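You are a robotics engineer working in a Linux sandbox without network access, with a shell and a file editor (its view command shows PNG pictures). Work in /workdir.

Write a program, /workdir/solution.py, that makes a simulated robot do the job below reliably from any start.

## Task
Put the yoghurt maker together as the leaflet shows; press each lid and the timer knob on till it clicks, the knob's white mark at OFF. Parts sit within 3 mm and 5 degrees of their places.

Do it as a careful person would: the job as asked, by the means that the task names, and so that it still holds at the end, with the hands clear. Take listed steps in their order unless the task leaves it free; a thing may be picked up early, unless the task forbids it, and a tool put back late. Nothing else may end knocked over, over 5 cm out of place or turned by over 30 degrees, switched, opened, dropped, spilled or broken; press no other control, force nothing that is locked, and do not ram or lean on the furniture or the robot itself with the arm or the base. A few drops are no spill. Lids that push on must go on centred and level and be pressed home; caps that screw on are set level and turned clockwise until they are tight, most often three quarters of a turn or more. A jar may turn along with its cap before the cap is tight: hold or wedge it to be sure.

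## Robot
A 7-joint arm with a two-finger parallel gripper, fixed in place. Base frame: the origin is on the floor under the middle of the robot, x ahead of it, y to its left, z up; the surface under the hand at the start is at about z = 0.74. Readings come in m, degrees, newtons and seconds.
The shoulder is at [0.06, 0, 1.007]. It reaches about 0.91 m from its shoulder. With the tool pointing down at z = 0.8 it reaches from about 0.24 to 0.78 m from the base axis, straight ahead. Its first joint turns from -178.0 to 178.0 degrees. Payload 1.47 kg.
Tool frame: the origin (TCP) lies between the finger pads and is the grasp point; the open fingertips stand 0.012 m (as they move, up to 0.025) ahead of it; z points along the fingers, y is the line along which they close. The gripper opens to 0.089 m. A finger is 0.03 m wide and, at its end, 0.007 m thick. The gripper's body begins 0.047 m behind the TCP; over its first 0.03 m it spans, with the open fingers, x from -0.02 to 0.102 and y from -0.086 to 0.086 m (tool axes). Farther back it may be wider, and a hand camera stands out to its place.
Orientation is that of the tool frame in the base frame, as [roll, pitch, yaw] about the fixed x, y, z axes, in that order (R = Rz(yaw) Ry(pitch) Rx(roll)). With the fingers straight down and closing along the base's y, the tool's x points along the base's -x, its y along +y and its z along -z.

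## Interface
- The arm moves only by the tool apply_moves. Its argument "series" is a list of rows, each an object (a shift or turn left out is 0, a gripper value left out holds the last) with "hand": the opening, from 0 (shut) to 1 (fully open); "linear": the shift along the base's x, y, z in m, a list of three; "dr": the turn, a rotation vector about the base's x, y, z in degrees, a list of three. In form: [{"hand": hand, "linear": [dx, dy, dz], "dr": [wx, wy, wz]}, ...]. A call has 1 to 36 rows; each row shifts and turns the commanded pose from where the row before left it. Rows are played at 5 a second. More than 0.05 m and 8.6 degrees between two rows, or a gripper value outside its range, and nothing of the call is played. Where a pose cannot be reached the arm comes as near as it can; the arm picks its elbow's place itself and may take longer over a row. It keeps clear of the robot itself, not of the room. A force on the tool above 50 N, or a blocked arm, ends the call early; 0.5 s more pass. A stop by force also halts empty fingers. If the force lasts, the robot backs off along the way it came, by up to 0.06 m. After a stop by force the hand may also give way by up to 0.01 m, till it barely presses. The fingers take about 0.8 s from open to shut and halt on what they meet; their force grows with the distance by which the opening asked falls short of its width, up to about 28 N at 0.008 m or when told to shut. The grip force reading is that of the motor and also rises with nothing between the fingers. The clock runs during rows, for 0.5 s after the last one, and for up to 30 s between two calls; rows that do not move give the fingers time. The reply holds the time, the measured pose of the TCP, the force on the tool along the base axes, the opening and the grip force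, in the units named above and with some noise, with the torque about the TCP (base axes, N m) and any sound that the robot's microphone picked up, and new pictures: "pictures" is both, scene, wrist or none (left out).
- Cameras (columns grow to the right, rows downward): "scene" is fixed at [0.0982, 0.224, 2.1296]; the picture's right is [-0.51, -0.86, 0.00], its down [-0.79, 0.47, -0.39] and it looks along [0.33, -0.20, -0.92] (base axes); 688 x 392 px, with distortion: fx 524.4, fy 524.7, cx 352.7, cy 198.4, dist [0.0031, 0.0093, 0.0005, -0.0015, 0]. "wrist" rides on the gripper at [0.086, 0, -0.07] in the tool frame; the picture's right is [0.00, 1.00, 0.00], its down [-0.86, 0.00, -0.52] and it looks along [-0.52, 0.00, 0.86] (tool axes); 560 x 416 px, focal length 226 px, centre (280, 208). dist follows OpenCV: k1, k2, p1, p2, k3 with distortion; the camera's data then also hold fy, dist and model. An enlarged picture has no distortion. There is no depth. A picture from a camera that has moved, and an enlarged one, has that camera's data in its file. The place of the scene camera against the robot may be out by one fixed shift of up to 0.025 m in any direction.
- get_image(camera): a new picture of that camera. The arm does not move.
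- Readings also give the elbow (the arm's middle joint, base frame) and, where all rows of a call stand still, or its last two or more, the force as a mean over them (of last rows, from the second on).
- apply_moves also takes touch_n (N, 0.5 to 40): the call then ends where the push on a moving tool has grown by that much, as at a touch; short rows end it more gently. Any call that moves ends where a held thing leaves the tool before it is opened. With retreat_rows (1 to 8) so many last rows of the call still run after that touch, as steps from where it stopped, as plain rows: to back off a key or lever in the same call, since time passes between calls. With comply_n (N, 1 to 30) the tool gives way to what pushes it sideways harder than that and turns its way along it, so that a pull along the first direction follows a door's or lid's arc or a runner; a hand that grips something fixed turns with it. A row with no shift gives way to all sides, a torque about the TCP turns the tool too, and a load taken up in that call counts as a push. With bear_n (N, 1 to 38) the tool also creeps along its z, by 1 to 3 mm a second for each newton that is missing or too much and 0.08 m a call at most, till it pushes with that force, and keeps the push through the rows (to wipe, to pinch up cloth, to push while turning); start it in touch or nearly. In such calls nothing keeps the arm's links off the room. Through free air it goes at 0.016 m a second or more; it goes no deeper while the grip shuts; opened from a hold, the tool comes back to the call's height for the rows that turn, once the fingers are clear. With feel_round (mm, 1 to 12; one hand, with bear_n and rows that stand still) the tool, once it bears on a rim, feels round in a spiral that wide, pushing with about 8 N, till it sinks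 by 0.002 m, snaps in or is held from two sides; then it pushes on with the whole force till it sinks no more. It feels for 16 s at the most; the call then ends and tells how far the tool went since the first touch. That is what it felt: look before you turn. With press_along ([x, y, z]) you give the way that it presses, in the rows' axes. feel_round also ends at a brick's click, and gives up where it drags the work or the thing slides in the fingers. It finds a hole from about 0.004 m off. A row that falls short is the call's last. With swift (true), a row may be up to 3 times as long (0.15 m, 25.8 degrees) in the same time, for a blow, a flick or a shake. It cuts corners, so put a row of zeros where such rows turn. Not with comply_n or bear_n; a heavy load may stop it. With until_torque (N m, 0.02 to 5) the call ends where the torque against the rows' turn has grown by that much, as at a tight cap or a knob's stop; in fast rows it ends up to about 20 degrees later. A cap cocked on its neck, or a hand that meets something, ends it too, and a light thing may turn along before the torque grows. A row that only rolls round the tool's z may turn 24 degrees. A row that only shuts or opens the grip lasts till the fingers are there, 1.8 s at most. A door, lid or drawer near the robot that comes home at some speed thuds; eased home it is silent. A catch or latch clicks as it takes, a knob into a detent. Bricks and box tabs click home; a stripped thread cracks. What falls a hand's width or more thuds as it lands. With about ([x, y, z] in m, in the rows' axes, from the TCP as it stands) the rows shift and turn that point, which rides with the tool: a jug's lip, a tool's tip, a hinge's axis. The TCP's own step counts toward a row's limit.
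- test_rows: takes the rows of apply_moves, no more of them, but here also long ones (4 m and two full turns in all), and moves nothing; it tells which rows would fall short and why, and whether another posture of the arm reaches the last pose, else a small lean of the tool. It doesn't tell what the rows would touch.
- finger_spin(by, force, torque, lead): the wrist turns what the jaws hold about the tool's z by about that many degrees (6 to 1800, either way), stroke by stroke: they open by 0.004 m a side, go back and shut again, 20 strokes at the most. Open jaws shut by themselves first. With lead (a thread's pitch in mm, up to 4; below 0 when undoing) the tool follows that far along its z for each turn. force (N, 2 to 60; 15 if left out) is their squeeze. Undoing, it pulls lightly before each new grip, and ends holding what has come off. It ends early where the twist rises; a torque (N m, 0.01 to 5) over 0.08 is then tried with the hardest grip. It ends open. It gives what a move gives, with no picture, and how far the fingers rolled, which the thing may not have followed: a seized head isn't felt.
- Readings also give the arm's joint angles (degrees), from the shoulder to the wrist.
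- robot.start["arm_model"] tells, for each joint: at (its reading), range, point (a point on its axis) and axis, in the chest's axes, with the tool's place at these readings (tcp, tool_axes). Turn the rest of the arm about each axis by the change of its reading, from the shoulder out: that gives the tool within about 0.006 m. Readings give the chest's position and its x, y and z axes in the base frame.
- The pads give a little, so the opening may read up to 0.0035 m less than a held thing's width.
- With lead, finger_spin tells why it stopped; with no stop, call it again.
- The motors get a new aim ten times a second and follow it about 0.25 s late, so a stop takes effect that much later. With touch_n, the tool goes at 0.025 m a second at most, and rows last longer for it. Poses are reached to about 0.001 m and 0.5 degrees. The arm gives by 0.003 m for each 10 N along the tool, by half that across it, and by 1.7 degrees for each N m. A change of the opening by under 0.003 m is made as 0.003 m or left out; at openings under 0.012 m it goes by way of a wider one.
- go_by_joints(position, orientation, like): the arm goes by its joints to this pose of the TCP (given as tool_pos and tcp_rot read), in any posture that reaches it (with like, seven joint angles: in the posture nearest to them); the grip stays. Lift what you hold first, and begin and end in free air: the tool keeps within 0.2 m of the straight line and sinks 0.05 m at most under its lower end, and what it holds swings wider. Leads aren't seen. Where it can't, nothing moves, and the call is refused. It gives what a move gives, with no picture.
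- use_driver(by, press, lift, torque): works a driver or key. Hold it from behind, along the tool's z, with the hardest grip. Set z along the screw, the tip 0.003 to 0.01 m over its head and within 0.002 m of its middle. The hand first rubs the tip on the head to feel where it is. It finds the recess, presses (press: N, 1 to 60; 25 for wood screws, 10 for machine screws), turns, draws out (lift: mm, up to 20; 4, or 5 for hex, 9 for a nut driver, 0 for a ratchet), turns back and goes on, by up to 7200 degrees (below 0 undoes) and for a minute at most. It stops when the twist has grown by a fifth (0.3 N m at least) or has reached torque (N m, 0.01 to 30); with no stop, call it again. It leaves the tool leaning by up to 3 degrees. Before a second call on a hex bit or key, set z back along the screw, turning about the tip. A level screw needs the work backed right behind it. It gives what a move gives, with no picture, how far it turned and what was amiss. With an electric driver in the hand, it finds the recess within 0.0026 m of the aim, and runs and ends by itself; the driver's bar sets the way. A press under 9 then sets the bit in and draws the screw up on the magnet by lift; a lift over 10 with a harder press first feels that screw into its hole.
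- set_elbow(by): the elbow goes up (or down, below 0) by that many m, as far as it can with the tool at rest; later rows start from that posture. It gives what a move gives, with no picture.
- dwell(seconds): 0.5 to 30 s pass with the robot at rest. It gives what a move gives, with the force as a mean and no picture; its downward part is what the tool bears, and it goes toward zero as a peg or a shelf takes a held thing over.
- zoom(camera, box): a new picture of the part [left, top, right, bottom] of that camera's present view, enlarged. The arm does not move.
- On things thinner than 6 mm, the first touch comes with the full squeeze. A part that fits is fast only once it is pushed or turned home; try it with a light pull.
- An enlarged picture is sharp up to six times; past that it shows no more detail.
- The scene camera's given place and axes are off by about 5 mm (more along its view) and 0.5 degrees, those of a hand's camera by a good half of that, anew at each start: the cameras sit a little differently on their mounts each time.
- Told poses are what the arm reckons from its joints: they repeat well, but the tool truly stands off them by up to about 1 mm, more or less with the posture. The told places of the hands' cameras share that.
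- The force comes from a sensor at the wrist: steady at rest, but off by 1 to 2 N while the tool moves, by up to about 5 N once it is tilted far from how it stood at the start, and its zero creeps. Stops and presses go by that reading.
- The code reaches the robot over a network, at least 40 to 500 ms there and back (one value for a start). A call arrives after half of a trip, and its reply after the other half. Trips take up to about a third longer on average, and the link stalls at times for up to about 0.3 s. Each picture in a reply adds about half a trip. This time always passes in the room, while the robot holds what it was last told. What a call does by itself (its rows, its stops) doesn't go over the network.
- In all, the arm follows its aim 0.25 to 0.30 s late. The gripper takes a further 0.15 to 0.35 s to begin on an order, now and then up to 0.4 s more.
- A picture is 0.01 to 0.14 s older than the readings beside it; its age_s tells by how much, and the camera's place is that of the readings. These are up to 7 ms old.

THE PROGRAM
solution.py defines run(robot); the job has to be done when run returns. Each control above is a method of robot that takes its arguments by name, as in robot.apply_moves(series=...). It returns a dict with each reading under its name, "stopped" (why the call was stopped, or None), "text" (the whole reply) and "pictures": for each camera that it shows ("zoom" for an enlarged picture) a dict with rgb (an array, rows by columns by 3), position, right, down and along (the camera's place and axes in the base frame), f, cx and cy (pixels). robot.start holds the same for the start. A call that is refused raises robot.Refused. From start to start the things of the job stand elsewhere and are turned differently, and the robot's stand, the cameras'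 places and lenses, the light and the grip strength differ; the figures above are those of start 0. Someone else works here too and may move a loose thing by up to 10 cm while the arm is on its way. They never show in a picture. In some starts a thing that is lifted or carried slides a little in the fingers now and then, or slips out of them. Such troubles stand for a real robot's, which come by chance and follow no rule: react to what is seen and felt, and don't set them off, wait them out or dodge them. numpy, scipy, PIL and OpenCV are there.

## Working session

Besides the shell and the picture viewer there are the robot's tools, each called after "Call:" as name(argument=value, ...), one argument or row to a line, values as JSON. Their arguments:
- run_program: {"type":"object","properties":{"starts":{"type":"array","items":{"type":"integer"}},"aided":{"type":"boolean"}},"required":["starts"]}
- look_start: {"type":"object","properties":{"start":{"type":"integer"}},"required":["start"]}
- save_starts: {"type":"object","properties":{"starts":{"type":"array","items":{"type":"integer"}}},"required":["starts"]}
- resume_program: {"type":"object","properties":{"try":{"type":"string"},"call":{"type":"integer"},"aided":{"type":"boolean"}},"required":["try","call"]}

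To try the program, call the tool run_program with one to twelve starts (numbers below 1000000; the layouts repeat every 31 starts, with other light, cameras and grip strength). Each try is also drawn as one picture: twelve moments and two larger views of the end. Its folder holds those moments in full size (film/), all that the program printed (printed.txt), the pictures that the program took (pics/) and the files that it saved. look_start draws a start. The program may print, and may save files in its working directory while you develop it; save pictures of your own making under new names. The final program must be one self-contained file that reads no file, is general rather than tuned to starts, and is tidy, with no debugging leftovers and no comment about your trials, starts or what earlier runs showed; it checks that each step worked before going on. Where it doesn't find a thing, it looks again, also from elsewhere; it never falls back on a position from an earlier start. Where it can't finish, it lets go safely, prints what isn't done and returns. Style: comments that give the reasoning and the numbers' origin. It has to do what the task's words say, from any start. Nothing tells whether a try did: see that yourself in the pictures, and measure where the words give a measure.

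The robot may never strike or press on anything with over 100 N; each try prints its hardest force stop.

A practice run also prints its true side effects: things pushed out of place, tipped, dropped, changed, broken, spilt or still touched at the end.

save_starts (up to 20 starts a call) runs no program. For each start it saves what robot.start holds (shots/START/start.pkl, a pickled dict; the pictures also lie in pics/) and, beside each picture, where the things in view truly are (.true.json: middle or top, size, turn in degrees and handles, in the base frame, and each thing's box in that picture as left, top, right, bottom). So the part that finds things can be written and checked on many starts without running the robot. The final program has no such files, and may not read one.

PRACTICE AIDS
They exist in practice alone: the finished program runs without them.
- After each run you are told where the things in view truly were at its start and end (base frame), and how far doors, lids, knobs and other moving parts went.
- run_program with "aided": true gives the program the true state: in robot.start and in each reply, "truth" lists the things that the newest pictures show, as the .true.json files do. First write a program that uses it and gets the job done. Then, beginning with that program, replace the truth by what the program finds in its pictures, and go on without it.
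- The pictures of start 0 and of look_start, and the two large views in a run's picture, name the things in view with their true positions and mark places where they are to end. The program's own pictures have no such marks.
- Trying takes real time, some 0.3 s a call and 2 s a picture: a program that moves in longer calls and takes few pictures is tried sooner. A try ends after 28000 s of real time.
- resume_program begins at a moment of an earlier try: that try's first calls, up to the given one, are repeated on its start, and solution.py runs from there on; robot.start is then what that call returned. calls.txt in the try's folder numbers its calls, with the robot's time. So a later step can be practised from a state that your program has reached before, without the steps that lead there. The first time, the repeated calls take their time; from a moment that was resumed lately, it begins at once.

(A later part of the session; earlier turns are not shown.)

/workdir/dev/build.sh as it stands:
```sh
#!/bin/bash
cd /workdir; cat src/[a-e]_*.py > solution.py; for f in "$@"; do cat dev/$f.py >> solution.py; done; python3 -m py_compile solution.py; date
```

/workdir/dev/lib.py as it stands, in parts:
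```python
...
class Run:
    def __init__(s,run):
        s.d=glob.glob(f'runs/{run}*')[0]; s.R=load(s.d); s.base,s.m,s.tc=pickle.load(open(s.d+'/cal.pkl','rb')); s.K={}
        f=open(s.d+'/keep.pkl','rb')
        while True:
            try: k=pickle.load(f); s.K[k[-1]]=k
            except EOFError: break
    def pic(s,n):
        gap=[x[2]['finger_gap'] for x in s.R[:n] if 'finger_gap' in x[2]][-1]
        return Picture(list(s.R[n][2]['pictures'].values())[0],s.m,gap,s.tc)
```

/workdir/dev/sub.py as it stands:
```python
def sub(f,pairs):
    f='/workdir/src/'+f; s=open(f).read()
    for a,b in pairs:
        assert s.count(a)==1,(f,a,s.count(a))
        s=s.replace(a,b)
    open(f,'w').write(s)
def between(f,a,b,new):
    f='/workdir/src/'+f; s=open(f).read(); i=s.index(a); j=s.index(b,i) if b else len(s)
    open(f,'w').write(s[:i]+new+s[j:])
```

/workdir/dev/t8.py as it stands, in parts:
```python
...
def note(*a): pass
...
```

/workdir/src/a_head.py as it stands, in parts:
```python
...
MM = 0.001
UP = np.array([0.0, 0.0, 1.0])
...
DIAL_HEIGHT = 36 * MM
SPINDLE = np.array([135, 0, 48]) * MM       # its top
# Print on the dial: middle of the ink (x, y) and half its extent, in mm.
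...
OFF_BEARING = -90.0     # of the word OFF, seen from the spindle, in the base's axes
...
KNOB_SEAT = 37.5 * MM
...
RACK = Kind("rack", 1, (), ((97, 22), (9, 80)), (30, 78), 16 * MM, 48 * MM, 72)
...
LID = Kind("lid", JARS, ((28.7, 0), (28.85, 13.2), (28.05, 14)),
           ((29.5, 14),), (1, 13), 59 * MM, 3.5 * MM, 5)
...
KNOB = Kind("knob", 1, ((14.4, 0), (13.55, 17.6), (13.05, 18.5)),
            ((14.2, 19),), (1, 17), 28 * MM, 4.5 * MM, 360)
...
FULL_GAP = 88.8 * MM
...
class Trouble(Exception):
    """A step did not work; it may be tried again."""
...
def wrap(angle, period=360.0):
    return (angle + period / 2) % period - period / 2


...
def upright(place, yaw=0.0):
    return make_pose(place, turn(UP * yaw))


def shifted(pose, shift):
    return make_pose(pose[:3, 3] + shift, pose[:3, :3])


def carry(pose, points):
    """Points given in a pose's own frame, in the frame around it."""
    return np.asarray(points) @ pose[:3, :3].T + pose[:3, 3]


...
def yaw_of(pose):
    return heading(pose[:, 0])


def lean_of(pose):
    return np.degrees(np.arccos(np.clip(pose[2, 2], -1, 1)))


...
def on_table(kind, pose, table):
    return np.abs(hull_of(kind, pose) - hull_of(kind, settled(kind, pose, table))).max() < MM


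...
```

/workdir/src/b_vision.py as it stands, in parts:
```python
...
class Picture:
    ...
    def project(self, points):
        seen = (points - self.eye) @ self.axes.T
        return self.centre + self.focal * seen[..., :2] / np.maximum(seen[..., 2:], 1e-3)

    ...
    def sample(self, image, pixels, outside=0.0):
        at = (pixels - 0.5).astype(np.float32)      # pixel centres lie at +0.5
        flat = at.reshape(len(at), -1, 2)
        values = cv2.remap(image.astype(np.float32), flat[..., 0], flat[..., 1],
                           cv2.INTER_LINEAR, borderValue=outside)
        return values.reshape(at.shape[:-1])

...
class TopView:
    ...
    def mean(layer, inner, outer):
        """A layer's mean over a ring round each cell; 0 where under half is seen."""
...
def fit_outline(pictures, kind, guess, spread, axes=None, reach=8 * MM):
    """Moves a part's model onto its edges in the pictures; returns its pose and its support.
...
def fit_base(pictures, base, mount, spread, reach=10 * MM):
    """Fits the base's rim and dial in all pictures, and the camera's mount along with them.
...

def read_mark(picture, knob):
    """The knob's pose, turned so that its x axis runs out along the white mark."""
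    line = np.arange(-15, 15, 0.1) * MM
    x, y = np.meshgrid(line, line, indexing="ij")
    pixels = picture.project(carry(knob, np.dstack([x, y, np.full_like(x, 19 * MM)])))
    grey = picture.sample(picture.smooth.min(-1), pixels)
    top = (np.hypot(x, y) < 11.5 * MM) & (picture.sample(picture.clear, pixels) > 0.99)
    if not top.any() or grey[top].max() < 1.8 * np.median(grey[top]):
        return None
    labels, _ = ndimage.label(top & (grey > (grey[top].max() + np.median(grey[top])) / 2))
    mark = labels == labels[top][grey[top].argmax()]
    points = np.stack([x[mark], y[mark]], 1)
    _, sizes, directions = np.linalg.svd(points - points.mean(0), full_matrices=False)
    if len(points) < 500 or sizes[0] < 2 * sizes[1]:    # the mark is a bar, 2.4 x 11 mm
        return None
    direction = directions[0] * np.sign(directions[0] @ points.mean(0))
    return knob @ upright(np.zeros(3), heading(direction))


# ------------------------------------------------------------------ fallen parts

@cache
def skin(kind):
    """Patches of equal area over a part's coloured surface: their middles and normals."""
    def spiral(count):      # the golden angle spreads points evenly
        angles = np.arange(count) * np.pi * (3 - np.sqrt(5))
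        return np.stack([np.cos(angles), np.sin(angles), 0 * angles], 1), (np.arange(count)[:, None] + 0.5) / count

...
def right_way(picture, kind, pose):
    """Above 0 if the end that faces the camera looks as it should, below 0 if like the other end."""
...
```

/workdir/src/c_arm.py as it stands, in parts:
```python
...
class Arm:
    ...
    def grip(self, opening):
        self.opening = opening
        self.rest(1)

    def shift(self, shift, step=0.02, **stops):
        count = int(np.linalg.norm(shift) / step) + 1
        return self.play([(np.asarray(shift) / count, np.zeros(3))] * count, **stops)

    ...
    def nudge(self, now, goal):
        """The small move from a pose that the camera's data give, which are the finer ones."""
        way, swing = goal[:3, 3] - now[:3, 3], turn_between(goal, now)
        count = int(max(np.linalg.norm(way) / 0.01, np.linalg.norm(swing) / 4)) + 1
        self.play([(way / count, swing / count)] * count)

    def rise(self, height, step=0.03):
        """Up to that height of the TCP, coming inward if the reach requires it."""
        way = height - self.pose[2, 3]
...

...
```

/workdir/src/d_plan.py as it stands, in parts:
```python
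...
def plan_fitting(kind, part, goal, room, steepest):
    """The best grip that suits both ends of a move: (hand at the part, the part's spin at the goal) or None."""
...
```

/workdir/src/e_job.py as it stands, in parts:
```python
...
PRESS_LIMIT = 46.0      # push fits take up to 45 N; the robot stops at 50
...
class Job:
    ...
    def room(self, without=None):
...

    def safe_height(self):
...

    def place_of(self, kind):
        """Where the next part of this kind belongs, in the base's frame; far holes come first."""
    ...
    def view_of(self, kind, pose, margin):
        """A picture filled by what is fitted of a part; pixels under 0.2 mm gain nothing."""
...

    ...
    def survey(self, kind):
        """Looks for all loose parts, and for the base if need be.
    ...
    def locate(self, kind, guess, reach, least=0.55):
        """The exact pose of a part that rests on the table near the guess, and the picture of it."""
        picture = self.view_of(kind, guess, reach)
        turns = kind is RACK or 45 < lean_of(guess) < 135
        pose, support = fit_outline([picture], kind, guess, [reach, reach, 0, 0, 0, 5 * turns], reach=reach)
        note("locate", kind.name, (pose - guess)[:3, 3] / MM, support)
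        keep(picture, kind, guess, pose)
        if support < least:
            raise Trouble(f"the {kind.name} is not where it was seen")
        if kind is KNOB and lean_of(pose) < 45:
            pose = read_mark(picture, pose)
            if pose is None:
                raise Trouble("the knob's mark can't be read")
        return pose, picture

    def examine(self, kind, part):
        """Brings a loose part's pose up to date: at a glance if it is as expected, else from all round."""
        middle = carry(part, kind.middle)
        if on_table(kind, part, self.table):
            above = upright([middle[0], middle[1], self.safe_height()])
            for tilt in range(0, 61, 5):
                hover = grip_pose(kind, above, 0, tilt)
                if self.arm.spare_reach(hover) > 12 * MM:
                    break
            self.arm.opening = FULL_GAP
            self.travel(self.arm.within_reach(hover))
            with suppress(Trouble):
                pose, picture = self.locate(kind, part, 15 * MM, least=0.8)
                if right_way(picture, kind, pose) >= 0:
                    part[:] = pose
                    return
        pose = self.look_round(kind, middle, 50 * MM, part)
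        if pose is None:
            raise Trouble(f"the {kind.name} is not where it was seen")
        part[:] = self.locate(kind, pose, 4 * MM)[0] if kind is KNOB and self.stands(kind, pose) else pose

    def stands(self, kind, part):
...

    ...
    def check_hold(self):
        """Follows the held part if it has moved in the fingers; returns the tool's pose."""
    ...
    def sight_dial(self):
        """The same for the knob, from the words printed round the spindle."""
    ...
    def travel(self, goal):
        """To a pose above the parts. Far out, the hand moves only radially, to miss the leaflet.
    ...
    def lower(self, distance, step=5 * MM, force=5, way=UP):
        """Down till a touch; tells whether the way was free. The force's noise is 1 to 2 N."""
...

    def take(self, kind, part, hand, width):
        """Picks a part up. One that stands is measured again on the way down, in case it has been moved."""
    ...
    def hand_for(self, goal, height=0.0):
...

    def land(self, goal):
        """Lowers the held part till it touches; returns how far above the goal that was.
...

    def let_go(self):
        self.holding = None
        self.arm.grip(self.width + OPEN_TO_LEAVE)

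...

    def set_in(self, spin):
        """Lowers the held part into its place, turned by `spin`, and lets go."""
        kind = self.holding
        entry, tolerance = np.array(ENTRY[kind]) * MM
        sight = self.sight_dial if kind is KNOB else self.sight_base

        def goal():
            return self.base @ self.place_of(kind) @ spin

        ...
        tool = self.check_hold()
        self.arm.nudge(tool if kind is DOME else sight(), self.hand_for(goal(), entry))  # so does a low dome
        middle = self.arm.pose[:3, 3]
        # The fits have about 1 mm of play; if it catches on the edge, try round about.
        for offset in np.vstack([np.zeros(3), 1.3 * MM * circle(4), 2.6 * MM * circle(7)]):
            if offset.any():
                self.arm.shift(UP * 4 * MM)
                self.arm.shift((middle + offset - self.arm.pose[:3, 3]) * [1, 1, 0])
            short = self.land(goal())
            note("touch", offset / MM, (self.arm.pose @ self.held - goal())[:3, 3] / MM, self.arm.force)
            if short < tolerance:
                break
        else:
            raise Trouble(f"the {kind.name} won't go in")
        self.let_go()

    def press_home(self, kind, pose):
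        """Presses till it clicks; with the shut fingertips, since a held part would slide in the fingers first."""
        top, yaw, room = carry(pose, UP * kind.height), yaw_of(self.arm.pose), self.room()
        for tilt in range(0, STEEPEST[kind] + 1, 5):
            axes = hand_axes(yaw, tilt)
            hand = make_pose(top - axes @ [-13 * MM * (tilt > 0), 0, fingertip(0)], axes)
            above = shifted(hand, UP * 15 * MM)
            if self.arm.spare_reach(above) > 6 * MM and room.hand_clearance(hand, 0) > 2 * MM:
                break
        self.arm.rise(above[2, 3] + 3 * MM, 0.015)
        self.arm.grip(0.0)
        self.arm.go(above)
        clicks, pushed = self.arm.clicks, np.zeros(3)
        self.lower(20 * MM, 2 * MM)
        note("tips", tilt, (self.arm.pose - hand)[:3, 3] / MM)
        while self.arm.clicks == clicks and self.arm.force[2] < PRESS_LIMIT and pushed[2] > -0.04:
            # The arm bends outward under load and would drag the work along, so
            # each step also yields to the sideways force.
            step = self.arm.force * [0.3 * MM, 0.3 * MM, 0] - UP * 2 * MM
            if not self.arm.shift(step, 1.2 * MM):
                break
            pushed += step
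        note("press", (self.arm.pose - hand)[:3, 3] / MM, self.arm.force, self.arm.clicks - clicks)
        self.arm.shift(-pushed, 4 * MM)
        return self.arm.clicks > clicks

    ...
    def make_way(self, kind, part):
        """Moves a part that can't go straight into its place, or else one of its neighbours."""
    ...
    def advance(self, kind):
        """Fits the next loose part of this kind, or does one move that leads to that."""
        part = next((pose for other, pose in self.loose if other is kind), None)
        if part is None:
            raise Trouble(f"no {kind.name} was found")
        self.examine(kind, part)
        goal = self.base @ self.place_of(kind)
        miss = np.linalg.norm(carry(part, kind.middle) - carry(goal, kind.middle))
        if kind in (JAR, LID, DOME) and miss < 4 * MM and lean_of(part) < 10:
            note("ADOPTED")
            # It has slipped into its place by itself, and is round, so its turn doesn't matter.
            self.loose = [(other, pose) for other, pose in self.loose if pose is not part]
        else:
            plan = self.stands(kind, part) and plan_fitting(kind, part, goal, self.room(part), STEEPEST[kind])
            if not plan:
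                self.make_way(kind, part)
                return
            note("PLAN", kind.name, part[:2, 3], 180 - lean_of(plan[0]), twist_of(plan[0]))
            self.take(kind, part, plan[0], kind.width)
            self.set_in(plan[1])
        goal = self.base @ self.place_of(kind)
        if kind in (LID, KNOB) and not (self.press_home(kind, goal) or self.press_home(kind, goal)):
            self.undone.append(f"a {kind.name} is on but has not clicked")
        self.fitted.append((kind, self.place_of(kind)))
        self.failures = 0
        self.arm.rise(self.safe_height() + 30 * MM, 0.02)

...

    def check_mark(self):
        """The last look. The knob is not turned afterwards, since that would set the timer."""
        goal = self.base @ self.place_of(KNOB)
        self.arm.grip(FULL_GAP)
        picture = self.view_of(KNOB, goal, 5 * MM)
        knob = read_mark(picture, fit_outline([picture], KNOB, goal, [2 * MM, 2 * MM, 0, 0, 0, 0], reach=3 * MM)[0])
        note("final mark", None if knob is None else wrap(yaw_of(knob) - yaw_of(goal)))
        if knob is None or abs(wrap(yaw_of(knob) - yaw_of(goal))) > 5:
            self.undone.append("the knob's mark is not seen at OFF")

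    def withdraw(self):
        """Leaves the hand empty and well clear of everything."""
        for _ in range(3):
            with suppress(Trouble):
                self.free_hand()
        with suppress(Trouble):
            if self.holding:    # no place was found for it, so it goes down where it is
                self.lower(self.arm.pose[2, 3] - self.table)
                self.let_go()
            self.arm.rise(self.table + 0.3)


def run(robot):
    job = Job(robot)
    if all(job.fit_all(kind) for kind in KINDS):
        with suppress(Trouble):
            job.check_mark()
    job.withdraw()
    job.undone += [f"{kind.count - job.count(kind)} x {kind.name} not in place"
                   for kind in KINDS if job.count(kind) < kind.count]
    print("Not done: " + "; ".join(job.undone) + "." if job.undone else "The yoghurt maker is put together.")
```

View /workdir/v/a.png

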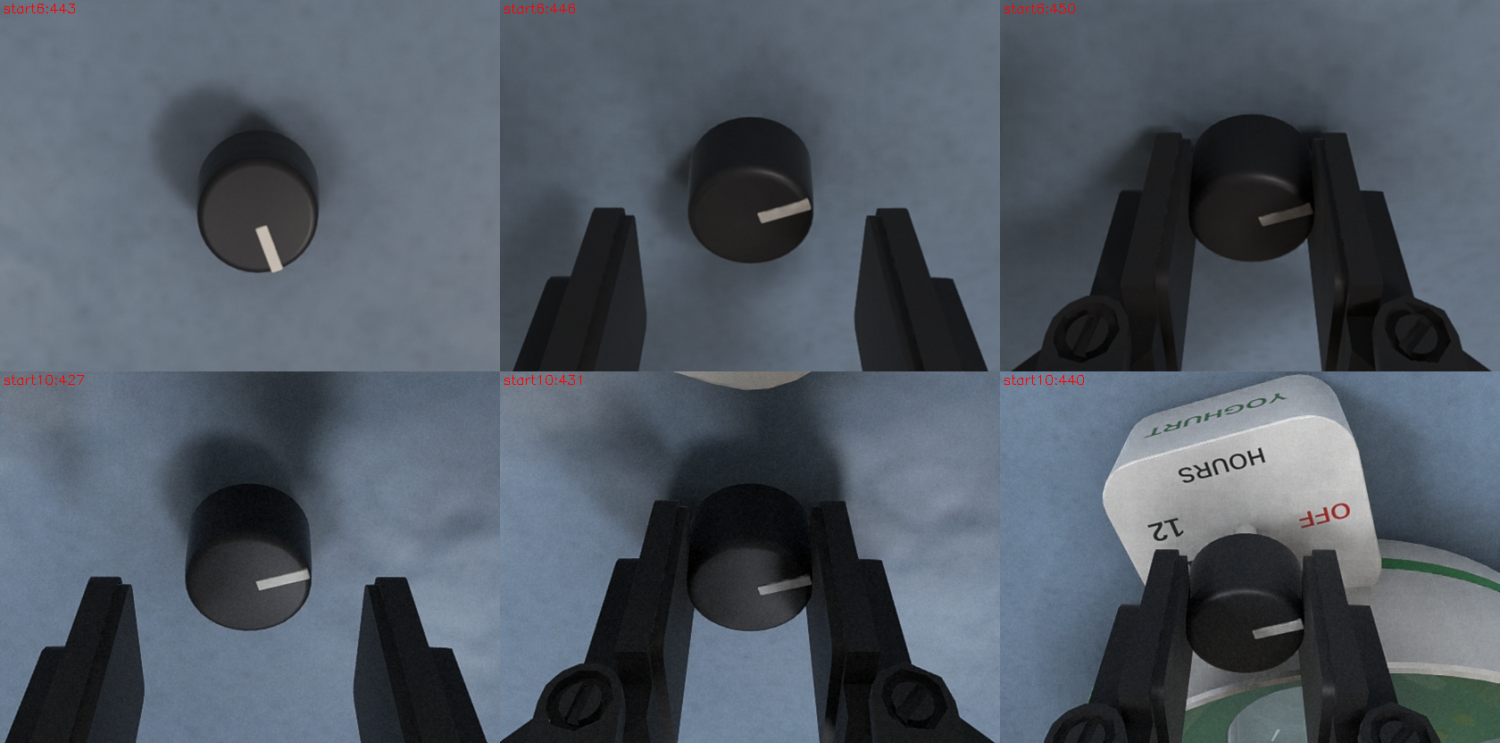

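```bash
cd /workdir && awk '/PLAN knob/{f=1} f' runs/013_start1/out.txt | cut -c1-150 | head -40; awk '/PLAN knob/{f=1} f' runs/013_start4/out.txt | cut -c1-150 | tail -24; grep -E "^4(5[0-9]|6[0-9]|7[0-9]) " runs/013_start1/log.txt | cut -c1-210
```

```text
[433] PLAN knob [ 0.42 -0.16] 0.0 100.0
[436] locate knob [ 0.76 -0.28 -0.  ] 0.89
[440] locate knob [ 0.2  -0.06 -0.  ] 0.81
[440] held [ 0.11  0.43 -0.16] 28.4
[442] hold knob 0.26 [ 0.   -0.11 -0.  ] 1.0 28.4
[442] mark [-0.   -0.   -0.23]
[442]   truth [ 0.44  0.5  -0.03] 0 0
[445] hold knob 0.27 [-0.    0.26 -0.  ] 1.0 28.4
[445] mark [0.  0.  0.1]
[445]   truth [-0.87 -1.01 -0.65] 0 0
[446] dial [ 0.44  0.65 -0.23] 0.09 6
[449] hold knob 0.29 [-0.    0.22  0.  ] 1.0 28.4
[449] mark [0.   0.   0.25]
[449]   truth [-0.46 -1.43 -0.52] 0 0
[450] dial [ 0.99  0.51 -0.01] -0.29 2
[452] touch [0. 0. 0.] [ 0.69  0.01 10.26] [ 0.3 -0.3  0.3]
[455] touch [1.3 0.  0. ] [ 2.09 -0.89 12.06] [ 0.1 -0.4  0.2]
[458] touch [0.  1.3 0. ] [ 0.79  0.51 10.06] [ 0.  -0.5  0.7]
[462] touch [-1.3  0.   0. ] [ 0.14 -0.08  2.26] [3.5 0.7 0.1]
[467] tips 0 [ 0.3  -0.6  -0.41]
[476] press [-0.    0.1  -1.81] [-2.6  1.2 28.4] 1
[480] final mark 3.3
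The yoghurt maker is put together.
[544] PLAN knob [0.44 0.46] 0.0 -45.0
[547] locate knob [-0.63  0.1  -0.  ] 1.0
[551] locate knob [-0.17 -0.31 -0.  ] 0.85
[551] held [-0.15  0.5   0.89] 27.5
[553] hold knob 0.06 [-0.   0.1 -0. ] 1.0 27.5
[553] mark [-0.01  0.01  2.3 ]
[553]   truth [ 0.45 -0.62  0.18] 0 0
[555] hold knob 0.21 [-0.   -0.06 -0.  ] 1.0 27.5
[555] mark [ 0.01 -0.01 -1.89]
[555]   truth [ 0.74 -0.18  0.41] 1 0
[556] dial [1.11 0.1  0.1 ] -359.87 6
[559] hold knob 0.21 [ 0.    0.28 -0.  ] 0.99 27.5
[559] mark [-0.   0.   0.3]
[559]   truth [ 0.57 -0.3   0.63] 0 0
[560] dial [0.52 0.32 0.37] 0.08 3
[562] touch [0. 0. 0.] [-0.75 -0.13  8.35] [ 0.   0.9 -1.4]
[565] touch [1.3 0.  0. ] [ 2.15 -0.13 10.55] [-0.2  0.6 -1.3]
[568] touch [0.  1.3 0. ] [-0.05  0.97  9.35] [-0.5  0.7 -0.7]
[571] touch [-1.3  0.   0. ] [-1.    0.33  3.35] [ 0.9  0.4 -0.8]
[576] tips 0 [ 0.63  0.62 -0.76]
[584] press [ 0.53  0.52 -2.06] [-1.5 -0.7 24.2] 1
[588] final mark -0.76
The yoghurt maker is put together.
450 zoom
451 apply {'n': 1, 'd': [1.3, -0.0, 0.9], 'h': 18.0} t=788.6 p=[0.5275, -0.0819, 0.8268] F=[0.1, -0.2, 0.4] gap=0.0284 q=[-24, 13, 15, 126, -6, 41, 162] 
452 apply {'touch_n': 4, 'n': 9, 'd': [0.0, 0.0, -17.2], 'h': 18.0} t=790.9 p=[0.5275, -0.081, 0.8169] F=[0.3, -0.3, 0.3] gap=0.028 q=[-24, 14, 14, 127, -6, 39, 162] stopped in row 8: the force on the tool chan
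453 apply {'n': 1, 'd': [0.0, 0.0, 4.0], 'h': 18.0} t=792.0 p=[0.5276, -0.0813, 0.8216] F=[0.5, -0.5, 0.1] gap=0.028 q=[-24, 14, 14, 127, -6, 40, 162] 
454 apply {'n': 1, 'd': [1.2, -0.6, 0.0], 'h': 18.0} t=793.0 p=[0.5289, -0.0822, 0.8214] F=[0.1, -0.4, 0.2] gap=0.028 q=[-24, 14, 14, 126, -6, 40, 162] 
455 apply {'touch_n': 4, 'n': 6, 'd': [0.0, 0.0, -11.8], 'h': 18.0} t=794.7 p=[0.5289, -0.0819, 0.8187] F=[0.1, -0.4, 0.2] gap=0.028 q=[-24, 14, 14, 126, -6, 40, 162] stopped in row 4: the force on the tool cha
456 apply {'n': 1, 'd': [0.0, 0.0, 4.0], 'h': 18.0} t=795.8 p=[0.5286, -0.0821, 0.8226] F=[0.3, -0.3, 0.0] gap=0.028 q=[-24, 14, 14, 126, -6, 40, 162] 
457 apply {'n': 1, 'd': [-1.1, 1.5, 0.0], 'h': 18.0} t=796.9 p=[0.5275, -0.0801, 0.8227] F=[0.3, -0.3, 0.2] gap=0.028 q=[-24, 13, 14, 127, -6, 40, 162] 
458 apply {'touch_n': 4, 'n': 7, 'd': [0.0, 0.0, -13.1], 'h': 18.0} t=798.8 p=[0.5276, -0.0805, 0.8167] F=[0.0, -0.5, 0.7] gap=0.028 q=[-23, 14, 14, 127, -6, 39, 162] stopped in row 5: the force on the tool cha
459 apply {'n': 1, 'd': [0.0, 0.0, 4.0], 'h': 18.0} t=799.9 p=[0.5276, -0.0804, 0.8215] F=[0.2, 0.0, 0.2] gap=0.028 q=[-23, 14, 14, 127, -6, 40, 162] 
460 apply {'n': 1, 'd': [-1.4, -1.5, 0.0], 'h': 18.0} t=801.0 p=[0.5259, -0.0825, 0.8211] F=[0.4, -0.4, 0.1] gap=0.028 q=[-24, 13, 14, 127, -6, 40, 162] 
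461 apply {'touch_n': 4, 'n': 6, 'd': [0.0, 0.0, -11.5], 'h': 18.0} t=803.1 p=[0.5269, -0.0811, 0.8103] F=[2.8, 0.4, 1.2] gap=0.028 q=[-23, 15, 14, 127, -6, 38, 162] 
462 apply {'touch_n': 3, 'n': 12, 'd': [0.0, 0.0, -8.0], 'h': 18.0} t=804.8 p=[0.5269, -0.0811, 0.8089] F=[3.5, 0.7, 0.1] gap=0.028 q=[-23, 15, 14, 127, -6, 38, 162] stopped in row 4: the force on the tool chan
463 apply {'n': 1, 'd': [0.0, 0.0, 0.0], 'h': 36.0} t=806.2 p=[0.526, -0.0816, 0.8088] F=[0.3, -0.5, 0.5] gap=0.036 q=[-23, 15, 14, 128, -6, 38, 162] mean force: [1.1, -0.15, 0.35]
464 apply {'n': 3, 'd': [0.0, 0.0, 30.0], 'h': 36.0} t=807.8 p=[0.526, -0.0817, 0.8393] F=[0.5, -0.4, 0.1] gap=0.036 q=[-23, 11, 14, 127, -4, 42, 161] 
465 apply {'n': 1, 'd': [0.0, 0.0, 0.0], 'h': 0.0} t=809.5 p=[0.526, -0.0818, 0.8393] F=[0.4, -0.5, 0.3] gap=0.0 q=[-23, 11, 14, 126, -4, 42, 161] mean force: [0.35, -0.32, 0.21]
466 apply {'n': 1, 'd': [0.7, 1.0, -3.5], 'h': 0.0} t=810.5 p=[0.5271, -0.0806, 0.8353] F=[0.3, -0.4, 0.3] gap=0.0 q=[-23, 12, 14, 126, -4, 43, 161] 
467 apply {'touch_n': 5, 'n': 11, 'd': [0.0, 0.0, -20.0], 'h': 0.0} t=813.7 p=[0.527, -0.0814, 0.8204] F=[0.2, -0.3, 1.1] gap=0.0 q=[-23, 14, 13, 126, -5, 40, 161] stopped in row 11: the force on the tool chang
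468 apply {'n': 2, 'd': [0.1, -0.1, -2.0], 'h': 0.0} t=814.9 p=[0.5274, -0.0814, 0.8203] F=[-1.2, 0.1, 4.6] gap=0.0 q=[-23, 14, 13, 126, -5, 40, 161] 
469 apply {'n': 2, 'd': [-0.4, 0.0, -2.0], 'h': 0.0} t=816.2 p=[0.5274, -0.0813, 0.8203] F=[-1.4, 0.8, 7.9] gap=0.0 q=[-23, 14, 13, 126, -5, 40, 161] 
470 apply {'n': 2, 'd': [-0.4, 0.2, -2.0], 'h': 0.0} t=817.5 p=[0.5274, -0.0813, 0.8202] F=[-2.6, -0.1, 11.4] gap=0.0 q=[-23, 14, 13, 126, -5, 40, 162] 
471 apply {'n': 2, 'd': [-0.8, -0.0, -2.0], 'h': 0.0} t=818.8 p=[0.5273, -0.0813, 0.8201] F=[-3.0, 0.6, 14.5] gap=0.0 q=[-23, 14, 13, 127, -5, 40, 162] 
472 apply {'n': 2, 'd': [-0.9, 0.2, -2.0], 'h': 0.0} t=820.1 p=[0.5272, -0.0812, 0.8201] F=[-2.3, 0.0, 17.5] gap=0.0 q=[-23, 14, 13, 127, -5, 40, 162] 
473 apply {'n': 2, 'd': [-0.7, 0.0, -2.0], 'h': 0.0} t=821.4 p=[0.5272, -0.0812, 0.82] F=[-4.1, 0.3, 21.2] gap=0.0 q=[-23, 14, 13, 127, -5, 40, 162] 
474 apply {'n': 2, 'd': [-1.2, 0.1, -2.0], 'h': 0.0} t=822.7 p=[0.5272, -0.0813, 0.82] F=[-4.1, 1.1, 24.7] gap=0.0 q=[-23, 14, 13, 127, -5, 40, 162] 
475 apply {'n': 2, 'd': [-1.2, 0.3, -2.0], 'h': 0.0} t=824.0 p=[0.527, -0.0812, 0.8199] F=[-3.6, 0.4, 27.4] gap=0.0 q=[-23, 14, 13, 127, -5, 39, 162] 
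476 apply {'n': 2, 'd': [-1.1, 0.1, -2.0], 'h': 0.0} t=825.3 p=[0.5267, -0.0807, 0.819] F=[-2.6, 1.2, 28.4] gap=0.0 q=[-23, 14, 13, 127, -5, 39, 162] heard: snap
477 apply {'n': 5, 'd': [6.6, -0.9, 18.0], 'h': 0.0} t=827.2 p=[0.5265, -0.0807, 0.8199] F=[0.3, -0.5, 0.3] gap=0.0 q=[-22, 14, 13, 126, -5, 40, 161] 
478 apply {'n': 7, 'd': [0.0, 0.0, 123.7], 'h': 0.0} t=829.5 p=[0.5263, -0.081, 0.944] F=[0.6, -0.3, 0.3] gap=0.0 q=[-22, 2, 12, 118, -1, 60, 158] 
479 apply {'n': 1, 'd': [0.0, 0.0, 0.0], 'h': 88.8} t=831.5 p=[0.5266, -0.081, 0.944] F=[0.2, -0.3, 0.3] gap=0.0888 q=[-22, 2, 12, 118, -1, 60, 158] mean force: [0.18, -0.49, 0.19]
```

```bash
cd /workdir && cp -r src src_v2 && python3 - <<'E'
exec(open('/workdir/dev/sub.py').read())
import inspect; print(inspect.getsource(between) if False else open('/workdir/dev/sub.py').read())
between('b_vision.py','def read_mark(picture, knob):','# ------------------------------------------------------------------ fallen parts','''def read_mark(picture, knob):
    """The knob's pose, turned so that its x axis runs out along the white mark; None if that isn't seen.

    The mark is a bar 2.4 mm wide. A finger's shadow may dim a part of it, so
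    each cut across it is judged by itself.
    """
    along, across = np.arange(4, 11.1, 0.25) * MM, np.linspace(-3, 3, 61) * MM
    strip = np.stack(np.meshgrid(along, across, KNOB.height, indexing="ij"), -1)[:, :, 0]

    def cuts(yaw):
        """How much lighter than both its ends each cut is; NaN where the hand hides it."""
        pixels = picture.project(carry(knob @ upright(np.zeros(3), yaw), strip))
        light = picture.sample(picture.light, pixels)
        light[picture.sample(picture.clear, pixels).min(1) < 0.99] = np.nan
        return light - np.maximum(light[:, :1], light[:, -1:])

    yaw = max(range(0, 360, 3), key=lambda yaw: np.nansum(cuts(yaw)[:, 25:36]))
    light = cuts(yaw)
    seen = light.max(1) > 0.4       # half as bright again; in the open it is over twice as bright
    if seen.mean() < 0.7:
        return None
    weights = (light[seen] - light[seen].max(1, keepdims=True) / 2).clip(0)
    slope = np.polyfit(along[seen], weights @ across / weights.sum(1), 1)[0]
    return knob @ upright(np.zeros(3), yaw + np.degrees(np.arctan(slope)))


''')
E
cat > dev/t9.py <<'E'
exec(open('dev/lib.py').read())
for run in sys.argv[1:]:
    r=Run(run); out=[]
    for n,k in r.K.items():
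        if k[2]=='knob':
            p=r.pic(n); pose=k[4]
            if lean_of(pose)>45: 
                m=read_mark(p,pose); out.append(f'{n}:lean{lean_of(pose):.0f}:{m is not None}'); continue
            m=read_mark(p,pose)
            T=[t for t in r.R[n][2].get('truth') or [] if 'knob' in t['name']]
            out.append(f"{n}:{'None' if m is None else round(wrap(yaw_of(m)-T[0]['yaw']+90+180),1) if T else '?'}")
    print(run,' '.join(out[:24]))
    if 'final mark' in open(r.d+'/out.txt').read():
        n=max(i for i,x in enumerate(r.R) if x[0]=='zoom'); p=r.pic(n)
        base,_,_,words=fit_base([p],r.base,r.m,[4*MM,4*MM,.3*MM,1]+[0]*6,6*MM)
        goal=base@upright([SPINDLE[0],0,KNOB_SEAT-1.2*MM],OFF_BEARING)
        kn,s=fit_outline([p],KNOB,goal,[2*MM,2*MM,0,0,0,0],reach=3*MM); m=read_mark(p,kn)
        print('   final',words,(np.linalg.inv(base)@kn)[:3,3]/MM,round(s,2),round(wrap(yaw_of(m)-yaw_of(goal)),2))
E
python3 dev/t9.py 013_start1_ 013_start1 013_start2 013_start4 013_start5 013_start6 013_start7 013_start8 013_start10 012_start0 2>&1 | tail -30
```

```text
def sub(f,pairs):
    f='/workdir/src/'+f; s=open(f).read()
    for a,b in pairs:
        assert s.count(a)==1,(f,a,s.count(a))
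        s=s.replace(a,b)
    open(f,'w').write(s)
def between(f,a,b,new):
    f='/workdir/src/'+f; s=open(f).read(); i=s.index(a); j=s.index(b,i) if b else len(s)
    open(f,'w').write(s[:i]+new+s[j:])

Traceback (most recent call last):
  File "/workdir/dev/t9.py", line 3, in <module>
    r=Run(run); out=[]
  File "<string>", line 39, in __init__
IndexError: list index out of range
```

```bash
cd /workdir && sed -i "s|glob.glob(f'runs/{run}\*')\[0\]|sorted(glob.glob(f'runs/{run}*'))[0]|" dev/lib.py && python3 dev/t9.py 013_start1 013_start2 013_start4 013_start5 013_start6 013_start7 013_start8 013_start10 012_start0 2>&1 | tail -30
```

```text
013_start1 433:90.3 436:90.8 440:91.1 442:90.8 445:91.0 449:90.8
   final 6 [135.18   0.04  36.3 ] 0.91 2.87
013_start2 464:89.6 467:89.8 471:91.1 473:90.9 475:90.7 479:90.4
   final 5 [135.14  -0.03  36.3 ] 0.96 -0.15
013_start4 476:89.9 479:89.9 483:90.6 496:None 510:lean180:False 514:lean90:False 524:lean90:True 530:lean92:True 534:89.3 544:89.9 547:90.1 551:91.6 553:90.8 555:90.8 559:90.5
   final 5 [135.13  -0.    36.3 ] 0.96 -0.63
013_start5 435:90.0 438:90.1 442:90.3 444:90.1 446:90.2 450:90.6
   final 5 [135.14  -0.02  36.3 ] 0.99 -1.09
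013_start6 443:90.3 446:91.3 450:88.9 463:90.4 466:91.5 470:89.5 493:90.2 496:90.7 500:89.9 523:90.0 526:90.6 530:89.7 543:89.9 546:91.6 550:89.7 563:89.8 566:89.8 570:88.5 593:89.7 596:None 618:90.5 621:91.0 625:90.2 638:90.5
013_start7 420:89.7 423:89.9 427:89.9 429:89.4 431:91.2 435:90.9
   final 5 [135.15   0.03  36.3 ] 0.98 -0.24
013_start8 466:90.2 469:90.8 473:90.2 475:90.3 477:90.0 481:89.7
   final 6 [135.19   0.03  36.3 ] 0.94 0.57
013_start10 424:89.7 427:89.9 431:90.7 433:90.7 435:90.6 439:90.3 478:90.1 480:90.4 496:89.5 499:88.9 503:89.7 505:88.5 507:90.2 511:90.0
   final 5 [135.13   0.03  36.3 ] 0.96 -1.02
012_start0 808:89.8 811:90.1 815:89.6 817:90.0 830:None 842:lean92:True 844:90.1 852:90.1 855:90.2 859:88.0 861:88.5 863:90.1 867:90.3
   final 5 [135.11   0.05  36.3 ] 0.95 -0.37
```

```bash
cd /workdir && python3 - <<'E'
exec(open('/workdir/dev/sub.py').read())
sub('a_head.py',[("SPINDLE = np.array([135, 0, 48]) * MM       # its top","SPINDLE = np.array([135.15, 0, 48]) * MM    # its top")])
sub('e_job.py',[
('''        if kind is KNOB and lean_of(pose) < 45:
            pose = read_mark(picture, pose)
            if pose is None:
                raise Trouble("the knob's mark can't be read")
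        return pose, picture
''','''        return pose, picture
'''),
('''        middle = carry(part, kind.middle)
        if on_table(kind, part, self.table):''','''        def marked(pose, picture):
            if kind is KNOB and lean_of(pose) < 45:
                pose = read_mark(picture, pose)
            if pose is None or right_way(picture, kind, pose) < 0:
                raise Trouble(f"the {kind.name}'s top is not seen")
            return pose

        middle = carry(part, kind.middle)
        if on_table(kind, part, self.table):'''),
('''                pose, picture = self.locate(kind, part, 15 * MM, least=0.8)
                if right_way(picture, kind, pose) >= 0:
                    part[:] = pose
                    return
''','''                part[:] = marked(*self.locate(kind, part, 15 * MM, least=0.8))
                return
'''),
('''        part[:] = self.locate(kind, pose, 4 * MM)[0] if kind is KNOB and self.stands(kind, pose) else pose
''','''        part[:] = marked(*self.locate(kind, pose, 4 * MM)) if kind is KNOB and self.stands(kind, pose) else pose
'''),
('''    def let_go(self):''','''    def push(self, limit, done):
        """Pushes down in small steps till `done()` or till that force, then eases off; returns the way pushed.

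        The arm bends outward under load and would drag the work along, so each
        step also yields to the sideways force.
        """
        zero, pushed = self.arm.force, np.zeros(3)
        while not done() and self.arm.force[2] < limit + min(zero[2], 0) and pushed[2] > -40 * MM:
            step = (self.arm.force - zero) * [0.3 * MM, 0.3 * MM, 0] - UP * 2 * MM
            if not self.arm.shift(step, 1.2 * MM):
                break
            pushed += step
        return pushed

    def let_go(self):'''),
('''            short = self.land(goal())
            note("touch", offset / MM, (self.arm.pose @ self.held - goal())[:3, 3] / MM, self.arm.force)
''','''            short = self.land(goal())
            note("touch", offset / MM, (self.arm.pose @ self.held - goal())[:3, 3] / MM, self.arm.force)
            if kind is KNOB and short > tolerance:
                short = self.ease_on(goal())
'''),
('''    def set_in(self, spin):''','''    def ease_on(self, goal):
        """The knob has hardly any play, but the spindle's 2 mm chamfer guides it under a light push.

        Returns how far above the goal it ends. At 18 N it would slide in the fingers.
        """
        level = self.arm.pose[2, 3] - 2.5 * MM
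        pushed = self.push(9, lambda: self.arm.pose[2, 3] < level)
        note("eased", pushed / MM, (self.arm.pose @ self.held - goal)[:3, 3] / MM, self.arm.force)
        if self.arm.pose[2, 3] < level:
            return self.land(goal)
        self.arm.shift(-pushed, 4 * MM)
        return np.inf

    def set_in(self, spin):'''),
('''        clicks, pushed = self.arm.clicks, np.zeros(3)
''','''        clicks = self.arm.clicks
'''),
('''        while self.arm.clicks == clicks and self.arm.force[2] < PRESS_LIMIT and pushed[2] > -0.04:
            # The arm bends outward under load and would drag the work along, so
            # each step also yields to the sideways force.
            step = self.arm.force * [0.3 * MM, 0.3 * MM, 0] - UP * 2 * MM
            if not self.arm.shift(step, 1.2 * MM):
                break
            pushed += step
''','''        pushed = self.push(PRESS_LIMIT, lambda: self.arm.clicks > clicks)
'''),
('''        goal = self.base @ self.place_of(kind)
        if kind in (LID, KNOB) and not''','''        goal = self.base @ self.place_of(kind)
        if kind is KNOB:
            self.align_mark(goal)
        if kind in (LID, KNOB) and not'''),
('''    def press_home(self, kind, pose):''','''    def mark_error(self, goal):
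        """How far the mark of the knob on the spindle is turned from OFF."""
        picture = self.view_of(KNOB, goal, 5 * MM)
        knob, support = fit_outline([picture], KNOB, goal, [2 * MM, 2 * MM, MM, 0, 0, 0], reach=3 * MM)
        knob = read_mark(picture, knob) if support > 0.5 else None
        if knob is None:
            raise Trouble("the knob is not seen on the spindle")
        note("mark error", wrap(yaw_of(knob) - yaw_of(goal)), support, (knob - goal)[:3, 3] / MM)
        return wrap(yaw_of(knob) - yaw_of(goal))

    def align_mark(self, goal):
        """The knob can roll a little between the pads. Till it is pressed on, it turns freely on the spindle."""
        for _ in range(3):
            error = self.mark_error(goal)
            if abs(error) < 2:
                return
            self.arm.grip(KNOB.width - 10 * MM)
            self.arm.nudge(self.arm.pose, goal @ upright(np.zeros(3), -error) @ np.linalg.inv(goal) @ self.arm.pose)
            self.let_go()

    def press_home(self, kind, pose):'''),
])
between('e_job.py','    def check_mark(self):','    def withdraw(self):','''    def check_mark(self):
        """The last look. The knob is not turned any more, since that would set the timer."""
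        with suppress(Trouble):
            self.arm.grip(FULL_GAP)
            if abs(self.mark_error(self.base @ self.place_of(KNOB))) < 5:
                return
        self.undone.append("the knob's mark is not seen at OFF")

''')
sub('e_job.py',[('''        with suppress(Trouble):
            job.check_mark()
''','''        job.check_mark()
'''),('''"""Pushes down in small steps till `done()` or till that force, then eases off; returns the way pushed.''','''"""Pushes down in small steps till `done()` or till that force; returns the way pushed.''')])
E
cat > dev/x_knob.py <<'E'
# ---- dev only: practises the knob's way onto the spindle from several offsets
def _run(robot):
    j=Job(robot); j.survey(RACK); rng=np.random.default_rng(1)
    part=next(p for k,p in j.loose if k is KNOB); j.examine(KNOB,part)
    goal=j.base@j.place_of(KNOB); plan=plan_fitting(KNOB,part,goal,j.room(part),40)
    if not plan:
        j.make_way(KNOB,part); part=next(p for k,p in j.loose if k is KNOB); j.examine(KNOB,part); plan=plan_fitting(KNOB,part,goal,j.room(part),40)
    j.take(KNOB,part,plan[0],KNOB.width)
    j.travel(j.hand_for(goal,0.09)); j.check_hold(); j.arm.nudge(j.sight_dial(),j.hand_for(j.base@j.place_of(KNOB),0.09)); j.lower(0.07)
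    for r in (0.6,0.9,1.2,1.5,1.8,2.2,0.8,1.3):
        a=rng.uniform(0,6.28); off=r*MM*np.array([np.cos(a),np.sin(a),0])
        j.check_hold(); tool=j.sight_dial(); goal=j.base@j.place_of(KNOB)
        j.arm.nudge(tool,j.hand_for(shifted(goal,off),0.02))
        s=j.land(goal); note('TRY',off/MM,(j.arm.pose@j.held-goal)[:3,3]/MM)
        if s>4*MM: s=j.ease_on(goal)
        note('RESULT',s/MM,(j.arm.pose@j.held-goal)[:3,3]/MM,j.arm.force)
        j.arm.shift(UP*(0.02-(j.arm.pose@j.held-goal)[2,3]),0.004)
    j.set_in(upright(np.zeros(3),6)); goal=j.base@j.place_of(KNOB)
    j.align_mark(goal); note('click',j.press_home(KNOB,goal)); j.arm.rise(j.safe_height()+0.03); j.check_mark(); j.withdraw()
E
dev/build.sh debug x_knob
```

```text
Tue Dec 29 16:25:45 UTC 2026
```

Call:
run_program(
  starts=[1,6,10,13],
  aided=true,
)

```text
start 1: the program crashed; ended at 64 s after 33 calls; force stops 0; side effects: ym dial is still touched; picture: runs/014_start1/film.png
truly, at the start (base frame, m): yoghurt maker base middle [0.632, -0.058, 0.773], turned -77.0 degrees; green jar rack middle [0.804, -0.412, 0.78], turned 161.0 degrees; glass yoghurt jar middle [0.409, -0.022, 0.775], turned 104.0 degrees; glass yoghurt jar middle [0.572, -0.275, 0.775], turned -84.0 degrees; glass yoghurt jar middle [0.366, -0.405, 0.775], turned -51.0 degrees; glass yoghurt jar middle [0.536, -0.521, 0.775], turned -107.0 degrees; glass yoghurt jar middle [0.463, -0.3, 0.775], turned -175.0 degrees; clear dome cover middle [0.635, 0.224, 0.789], turned -92.0 degrees; yellow jar lid middle [0.381, 0.07, 0.747], turned 174.0 degrees; yellow jar lid middle [0.4, 0.179, 0.747], turned 81.0 degrees; yellow jar lid middle [0.409, 0.32, 0.747], turned -96.0 degrees; yellow jar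 lid middle [0.581, 0.386, 0.747], turned 176.0 degrees; yellow jar lid middle [0.693, 0.383, 0.747], turned -97.0 degrees; black timer knob middle [0.426, -0.156, 0.749], turned 167.0 degrees
truly, at the end (base frame, m): yoghurt maker base middle [0.616, -0.147, 0.773], turned -77.0 degrees; green jar rack middle [0.804, -0.412, 0.78], turned 161.0 degrees; glass yoghurt jar middle [0.409, -0.022, 0.775], turned 104.0 degrees; glass yoghurt jar middle [0.572, -0.275, 0.775], turned -84.0 degrees; glass yoghurt jar middle [0.366, -0.405, 0.775], turned -51.0 degrees; glass yoghurt jar middle [0.536, -0.521, 0.775], turned -107.0 degrees; glass yoghurt jar middle [0.463, -0.3, 0.775], turned -175.0 degrees; clear dome cover middle [0.635, 0.224, 0.789], turned -92.0 degrees; yellow jar lid middle [0.381, 0.07, 0.747], turned 174.0 degrees; yellow jar lid middle [0.4, 0.179, 0.747], turned 81.0 degrees; yellow jar lid middle [0.409, 0.32, 0.747], turned -96.0 degrees; yellow jar lid middle [0.581, 0.386, 0.747], turned 176.0 degrees; yellow jar lid middle [0.693, 0.383, 0.747], turned -97.0 degrees; black timer knob middle [0.525, -0.082, 0.876], turned -78.0 degrees; leaflet middle [0.929, -0.03, 0.873], turned -90.0 degrees
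Traceback (most recent call last):
  File "solution.py", line 1825, in run
    try: _run(robot)
         ~~~~^^^^^^^
  File "solution.py", line 1836, in _run
    j.travel(j.hand_for(goal,0.09)); j.check_hold(); j.arm.nudge(j.sight_dial(),j.hand_for(j.base@j.place_of(KNOB),0.09)); j.lower(0.07)
                                                                 ~~~~~~~~~~~~^^
  File "solution.py", line 1467, in sight_dial
    raise Trouble("the dial is not where it was seen")
<run_path>.Trouble: the dial is not where it was seen

start 6: the program crashed; ended at 65 s after 38 calls; force stops 0; side effects: ym dial is still touched; picture: runs/014_start6/film.png
truly, at the start (base frame, m): yoghurt maker base middle [0.599, 0.033, 0.773], turned -89.0 degrees; green jar rack middle [0.682, -0.249, 0.78], turned -83.0 degrees; glass yoghurt jar middle [0.5, -0.173, 0.775], turned 152.0 degrees; glass yoghurt jar middle [0.371, -0.188, 0.775], turned -42.0 degrees; glass yoghurt jar middle [0.486, -0.281, 0.775], turned -76.0 degrees; glass yoghurt jar middle [0.456, -0.399, 0.775], turned -21.0 degrees; glass yoghurt jar middle [0.76, -0.452, 0.775], turned -100.0 degrees; clear dome cover middle [0.703, 0.28, 0.789], turned -86.0 degrees; yellow jar lid middle [0.381, 0.168, 0.747], turned -8.0 degrees; yellow jar lid middle [0.487, 0.191, 0.747], turned 179.0 degrees; yellow jar lid middle [0.288, 0.255, 0.747], turned 119.0 degrees; yellow jar lid middle [0.452, 0.385, 0.747], turned 11.0 degrees; yellow jar lid middle [0.68, 0.449, 0.747], turned -2.0 degrees; black timer knob middle [0.383, 0.013, 0.749], turned 22.0 degrees
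truly, at the end (base frame, m): yoghurt maker base middle [0.599, 0.033, 0.773], turned -89.0 degrees; green jar rack middle [0.682, -0.249, 0.78], turned -83.0 degrees; glass yoghurt jar middle [0.5, -0.173, 0.775], turned 152.0 degrees; glass yoghurt jar middle [0.371, -0.188, 0.775], turned -42.0 degrees; glass yoghurt jar middle [0.486, -0.281, 0.775], turned -76.0 degrees; glass yoghurt jar middle [0.456, -0.399, 0.775], turned -21.0 degrees; glass yoghurt jar middle [0.76, -0.452, 0.775], turned -100.0 degrees; clear dome cover middle [0.703, 0.28, 0.789], turned -86.0 degrees; yellow jar lid middle [0.381, 0.168, 0.747], turned -8.0 degrees; yellow jar lid middle [0.487, 0.191, 0.747], turned 179.0 degrees; yellow jar lid middle [0.288, 0.255, 0.747], turned 119.0 degrees; yellow jar lid middle [0.452, 0.385, 0.747], turned 11.0 degrees; yellow jar lid middle [0.68, 0.449, 0.747], turned -2.0 degrees; black timer knob middle [0.492, 0.031, 0.806], turned -89.0 degrees; leaflet middle [0.929, 0.02, 0.873], turned -90.0 degrees
Traceback (most recent call last):
  File "solution.py", line 1825, in run
    try: _run(robot)
         ~~~~^^^^^^^
  File "solution.py", line 1839, in _run
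    j.check_hold(); tool=j.sight_dial(); goal=j.base@j.place_of(KNOB)
                         ~~~~~~~~~~~~^^
  File "solution.py", line 1467, in sight_dial
    raise Trouble("the dial is not where it was seen")
<run_path>.Trouble: the dial is not where it was seen

start 10: the program crashed; ended at 71 s after 37 calls; force stops 0; side effects: ym dial is still touched; picture: runs/014_start10/film.png
truly, at the start (base frame, m): yoghurt maker base middle [0.603, 0.07, 0.773], turned -90.0 degrees; green jar rack middle [0.688, -0.19, 0.78], turned -77.0 degrees; glass yoghurt jar middle [0.456, -0.107, 0.775], turned -6.0 degrees; glass yoghurt jar middle [0.352, -0.088, 0.775], turned -143.0 degrees; glass yoghurt jar middle [0.494, -0.205, 0.775], turned 24.0 degrees; glass yoghurt jar middle [0.448, -0.392, 0.775], turned 45.0 degrees; glass yoghurt jar middle [0.78, -0.373, 0.775], turned 32.0 degrees; clear dome cover middle [0.678, 0.319, 0.789], turned -88.0 degrees; yellow jar lid middle [0.411, 0.245, 0.747], turned 20.0 degrees; yellow jar lid middle [0.276, 0.256, 0.747], turned 36.0 degrees; yellow jar lid middle [0.419, 0.45, 0.747], turned 119.0 degrees; yellow jar lid middle [0.524, 0.488, 0.747], turned -112.0 degrees; yellow jar lid middle [0.635, 0.502, 0.747], turned -73.0 degrees; black timer knob middle [0.412, 0.026, 0.749], turned 126.0 degrees
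truly, at the end (base frame, m): yoghurt maker base middle [0.603, 0.07, 0.773], turned -90.0 degrees; green jar rack middle [0.688, -0.19, 0.78], turned -77.0 degrees; glass yoghurt jar middle [0.456, -0.107, 0.775], turned -6.0 degrees; glass yoghurt jar middle [0.352, -0.088, 0.775], turned -143.0 degrees; glass yoghurt jar middle [0.494, -0.205, 0.775], turned 24.0 degrees; glass yoghurt jar middle [0.448, -0.392, 0.775], turned 45.0 degrees; glass yoghurt jar middle [0.78, -0.373, 0.775], turned 32.0 degrees; clear dome cover middle [0.678, 0.319, 0.789], turned -88.0 degrees; yellow jar lid middle [0.411, 0.245, 0.747], turned 20.0 degrees; yellow jar lid middle [0.276, 0.256, 0.747], turned 36.0 degrees; yellow jar lid middle [0.419, 0.45, 0.747], turned 119.0 degrees; yellow jar lid middle [0.524, 0.488, 0.747], turned -112.0 degrees; yellow jar lid middle [0.635, 0.502, 0.747], turned -73.0 degrees; black timer knob middle [0.495, 0.07, 0.807], turned -91.0 degrees; leaflet middle [0.929, 0.07, 0.873], turned -90.0 degrees
Traceback (most recent call last):
  File "solution.py", line 1825, in run
    try: _run(robot)
         ~~~~^^^^^^^
  File "solution.py", line 1839, in _run
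    j.check_hold(); tool=j.sight_dial(); goal=j.base@j.place_of(KNOB)
                         ~~~~~~~~~~~~^^
  File "solution.py", line 1467, in sight_dial
    raise Trouble("the dial is not where it was seen")
<run_path>.Trouble: the dial is not where it was seen

start 13: the program crashed; ended at 53 s after 38 calls; force stops 0; side effects: ym dial is still touched; picture: runs/014_start13/film.png
truly, at the start (base frame, m): yoghurt maker base middle [0.672, -0.042, 0.773], turned -91.0 degrees; green jar rack middle [0.758, -0.32, 0.78], turned -4.0 degrees; glass yoghurt jar middle [0.474, -0.092, 0.775], turned -53.0 degrees; glass yoghurt jar middle [0.564, -0.429, 0.775], turned -180.0 degrees; glass yoghurt jar middle [0.711, -0.499, 0.775], turned 161.0 degrees; glass yoghurt jar middle [0.379, -0.252, 0.775], turned 69.0 degrees; glass yoghurt jar middle [0.584, -0.343, 0.775], turned -150.0 degrees; clear dome cover middle [0.724, 0.222, 0.789], turned -89.0 degrees; yellow jar lid middle [0.478, 0.144, 0.747], turned -95.0 degrees; yellow jar lid middle [0.559, 0.234, 0.747], turned -101.0 degrees; yellow jar lid middle [0.331, 0.203, 0.747], turned 1.0 degrees; yellow jar lid middle [0.47, 0.377, 0.747], turned 179.0 degrees; yellow jar lid middle [0.691, 0.444, 0.747], turned 177.0 degrees; black timer knob middle [0.56, -0.19, 0.749], turned -131.0 degrees
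truly, at the end (base frame, m): yoghurt maker base middle [0.672, -0.042, 0.773], turned -91.0 degrees; green jar rack middle [0.758, -0.32, 0.78], turned -4.0 degrees; glass yoghurt jar middle [0.474, -0.092, 0.775], turned -53.0 degrees; glass yoghurt jar middle [0.564, -0.429, 0.775], turned -180.0 degrees; glass yoghurt jar middle [0.711, -0.499, 0.775], turned 161.0 degrees; glass yoghurt jar middle [0.379, -0.252, 0.775], turned 69.0 degrees; glass yoghurt jar middle [0.584, -0.343, 0.775], turned -150.0 degrees; clear dome cover middle [0.724, 0.222, 0.789], turned -89.0 degrees; yellow jar lid middle [0.478, 0.144, 0.747], turned -95.0 degrees; yellow jar lid middle [0.559, 0.234, 0.747], turned -101.0 degrees; yellow jar lid middle [0.331, 0.203, 0.747], turned 1.0 degrees; yellow jar lid middle [0.47, 0.377, 0.747], turned 179.0 degrees; yellow jar lid middle [0.691, 0.444, 0.747], turned 177.0 degrees; black timer knob middle [0.564, -0.04, 0.806], turned -90.0 degrees; leaflet middle [0.979, -0.03, 0.873], turned -90.0 degrees
Traceback (most recent call last):
  File "solution.py", line 1825, in run
    try: _run(robot)
         ~~~~^^^^^^^
  File "solution.py", line 1839, in _run
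    j.check_hold(); tool=j.sight_dial(); goal=j.base@j.place_of(KNOB)
                         ~~~~~~~~~~~~^^
  File "solution.py", line 1467, in sight_dial
    raise Trouble("the dial is not where it was seen")
<run_path>.Trouble: the dial is not where it was seen
```

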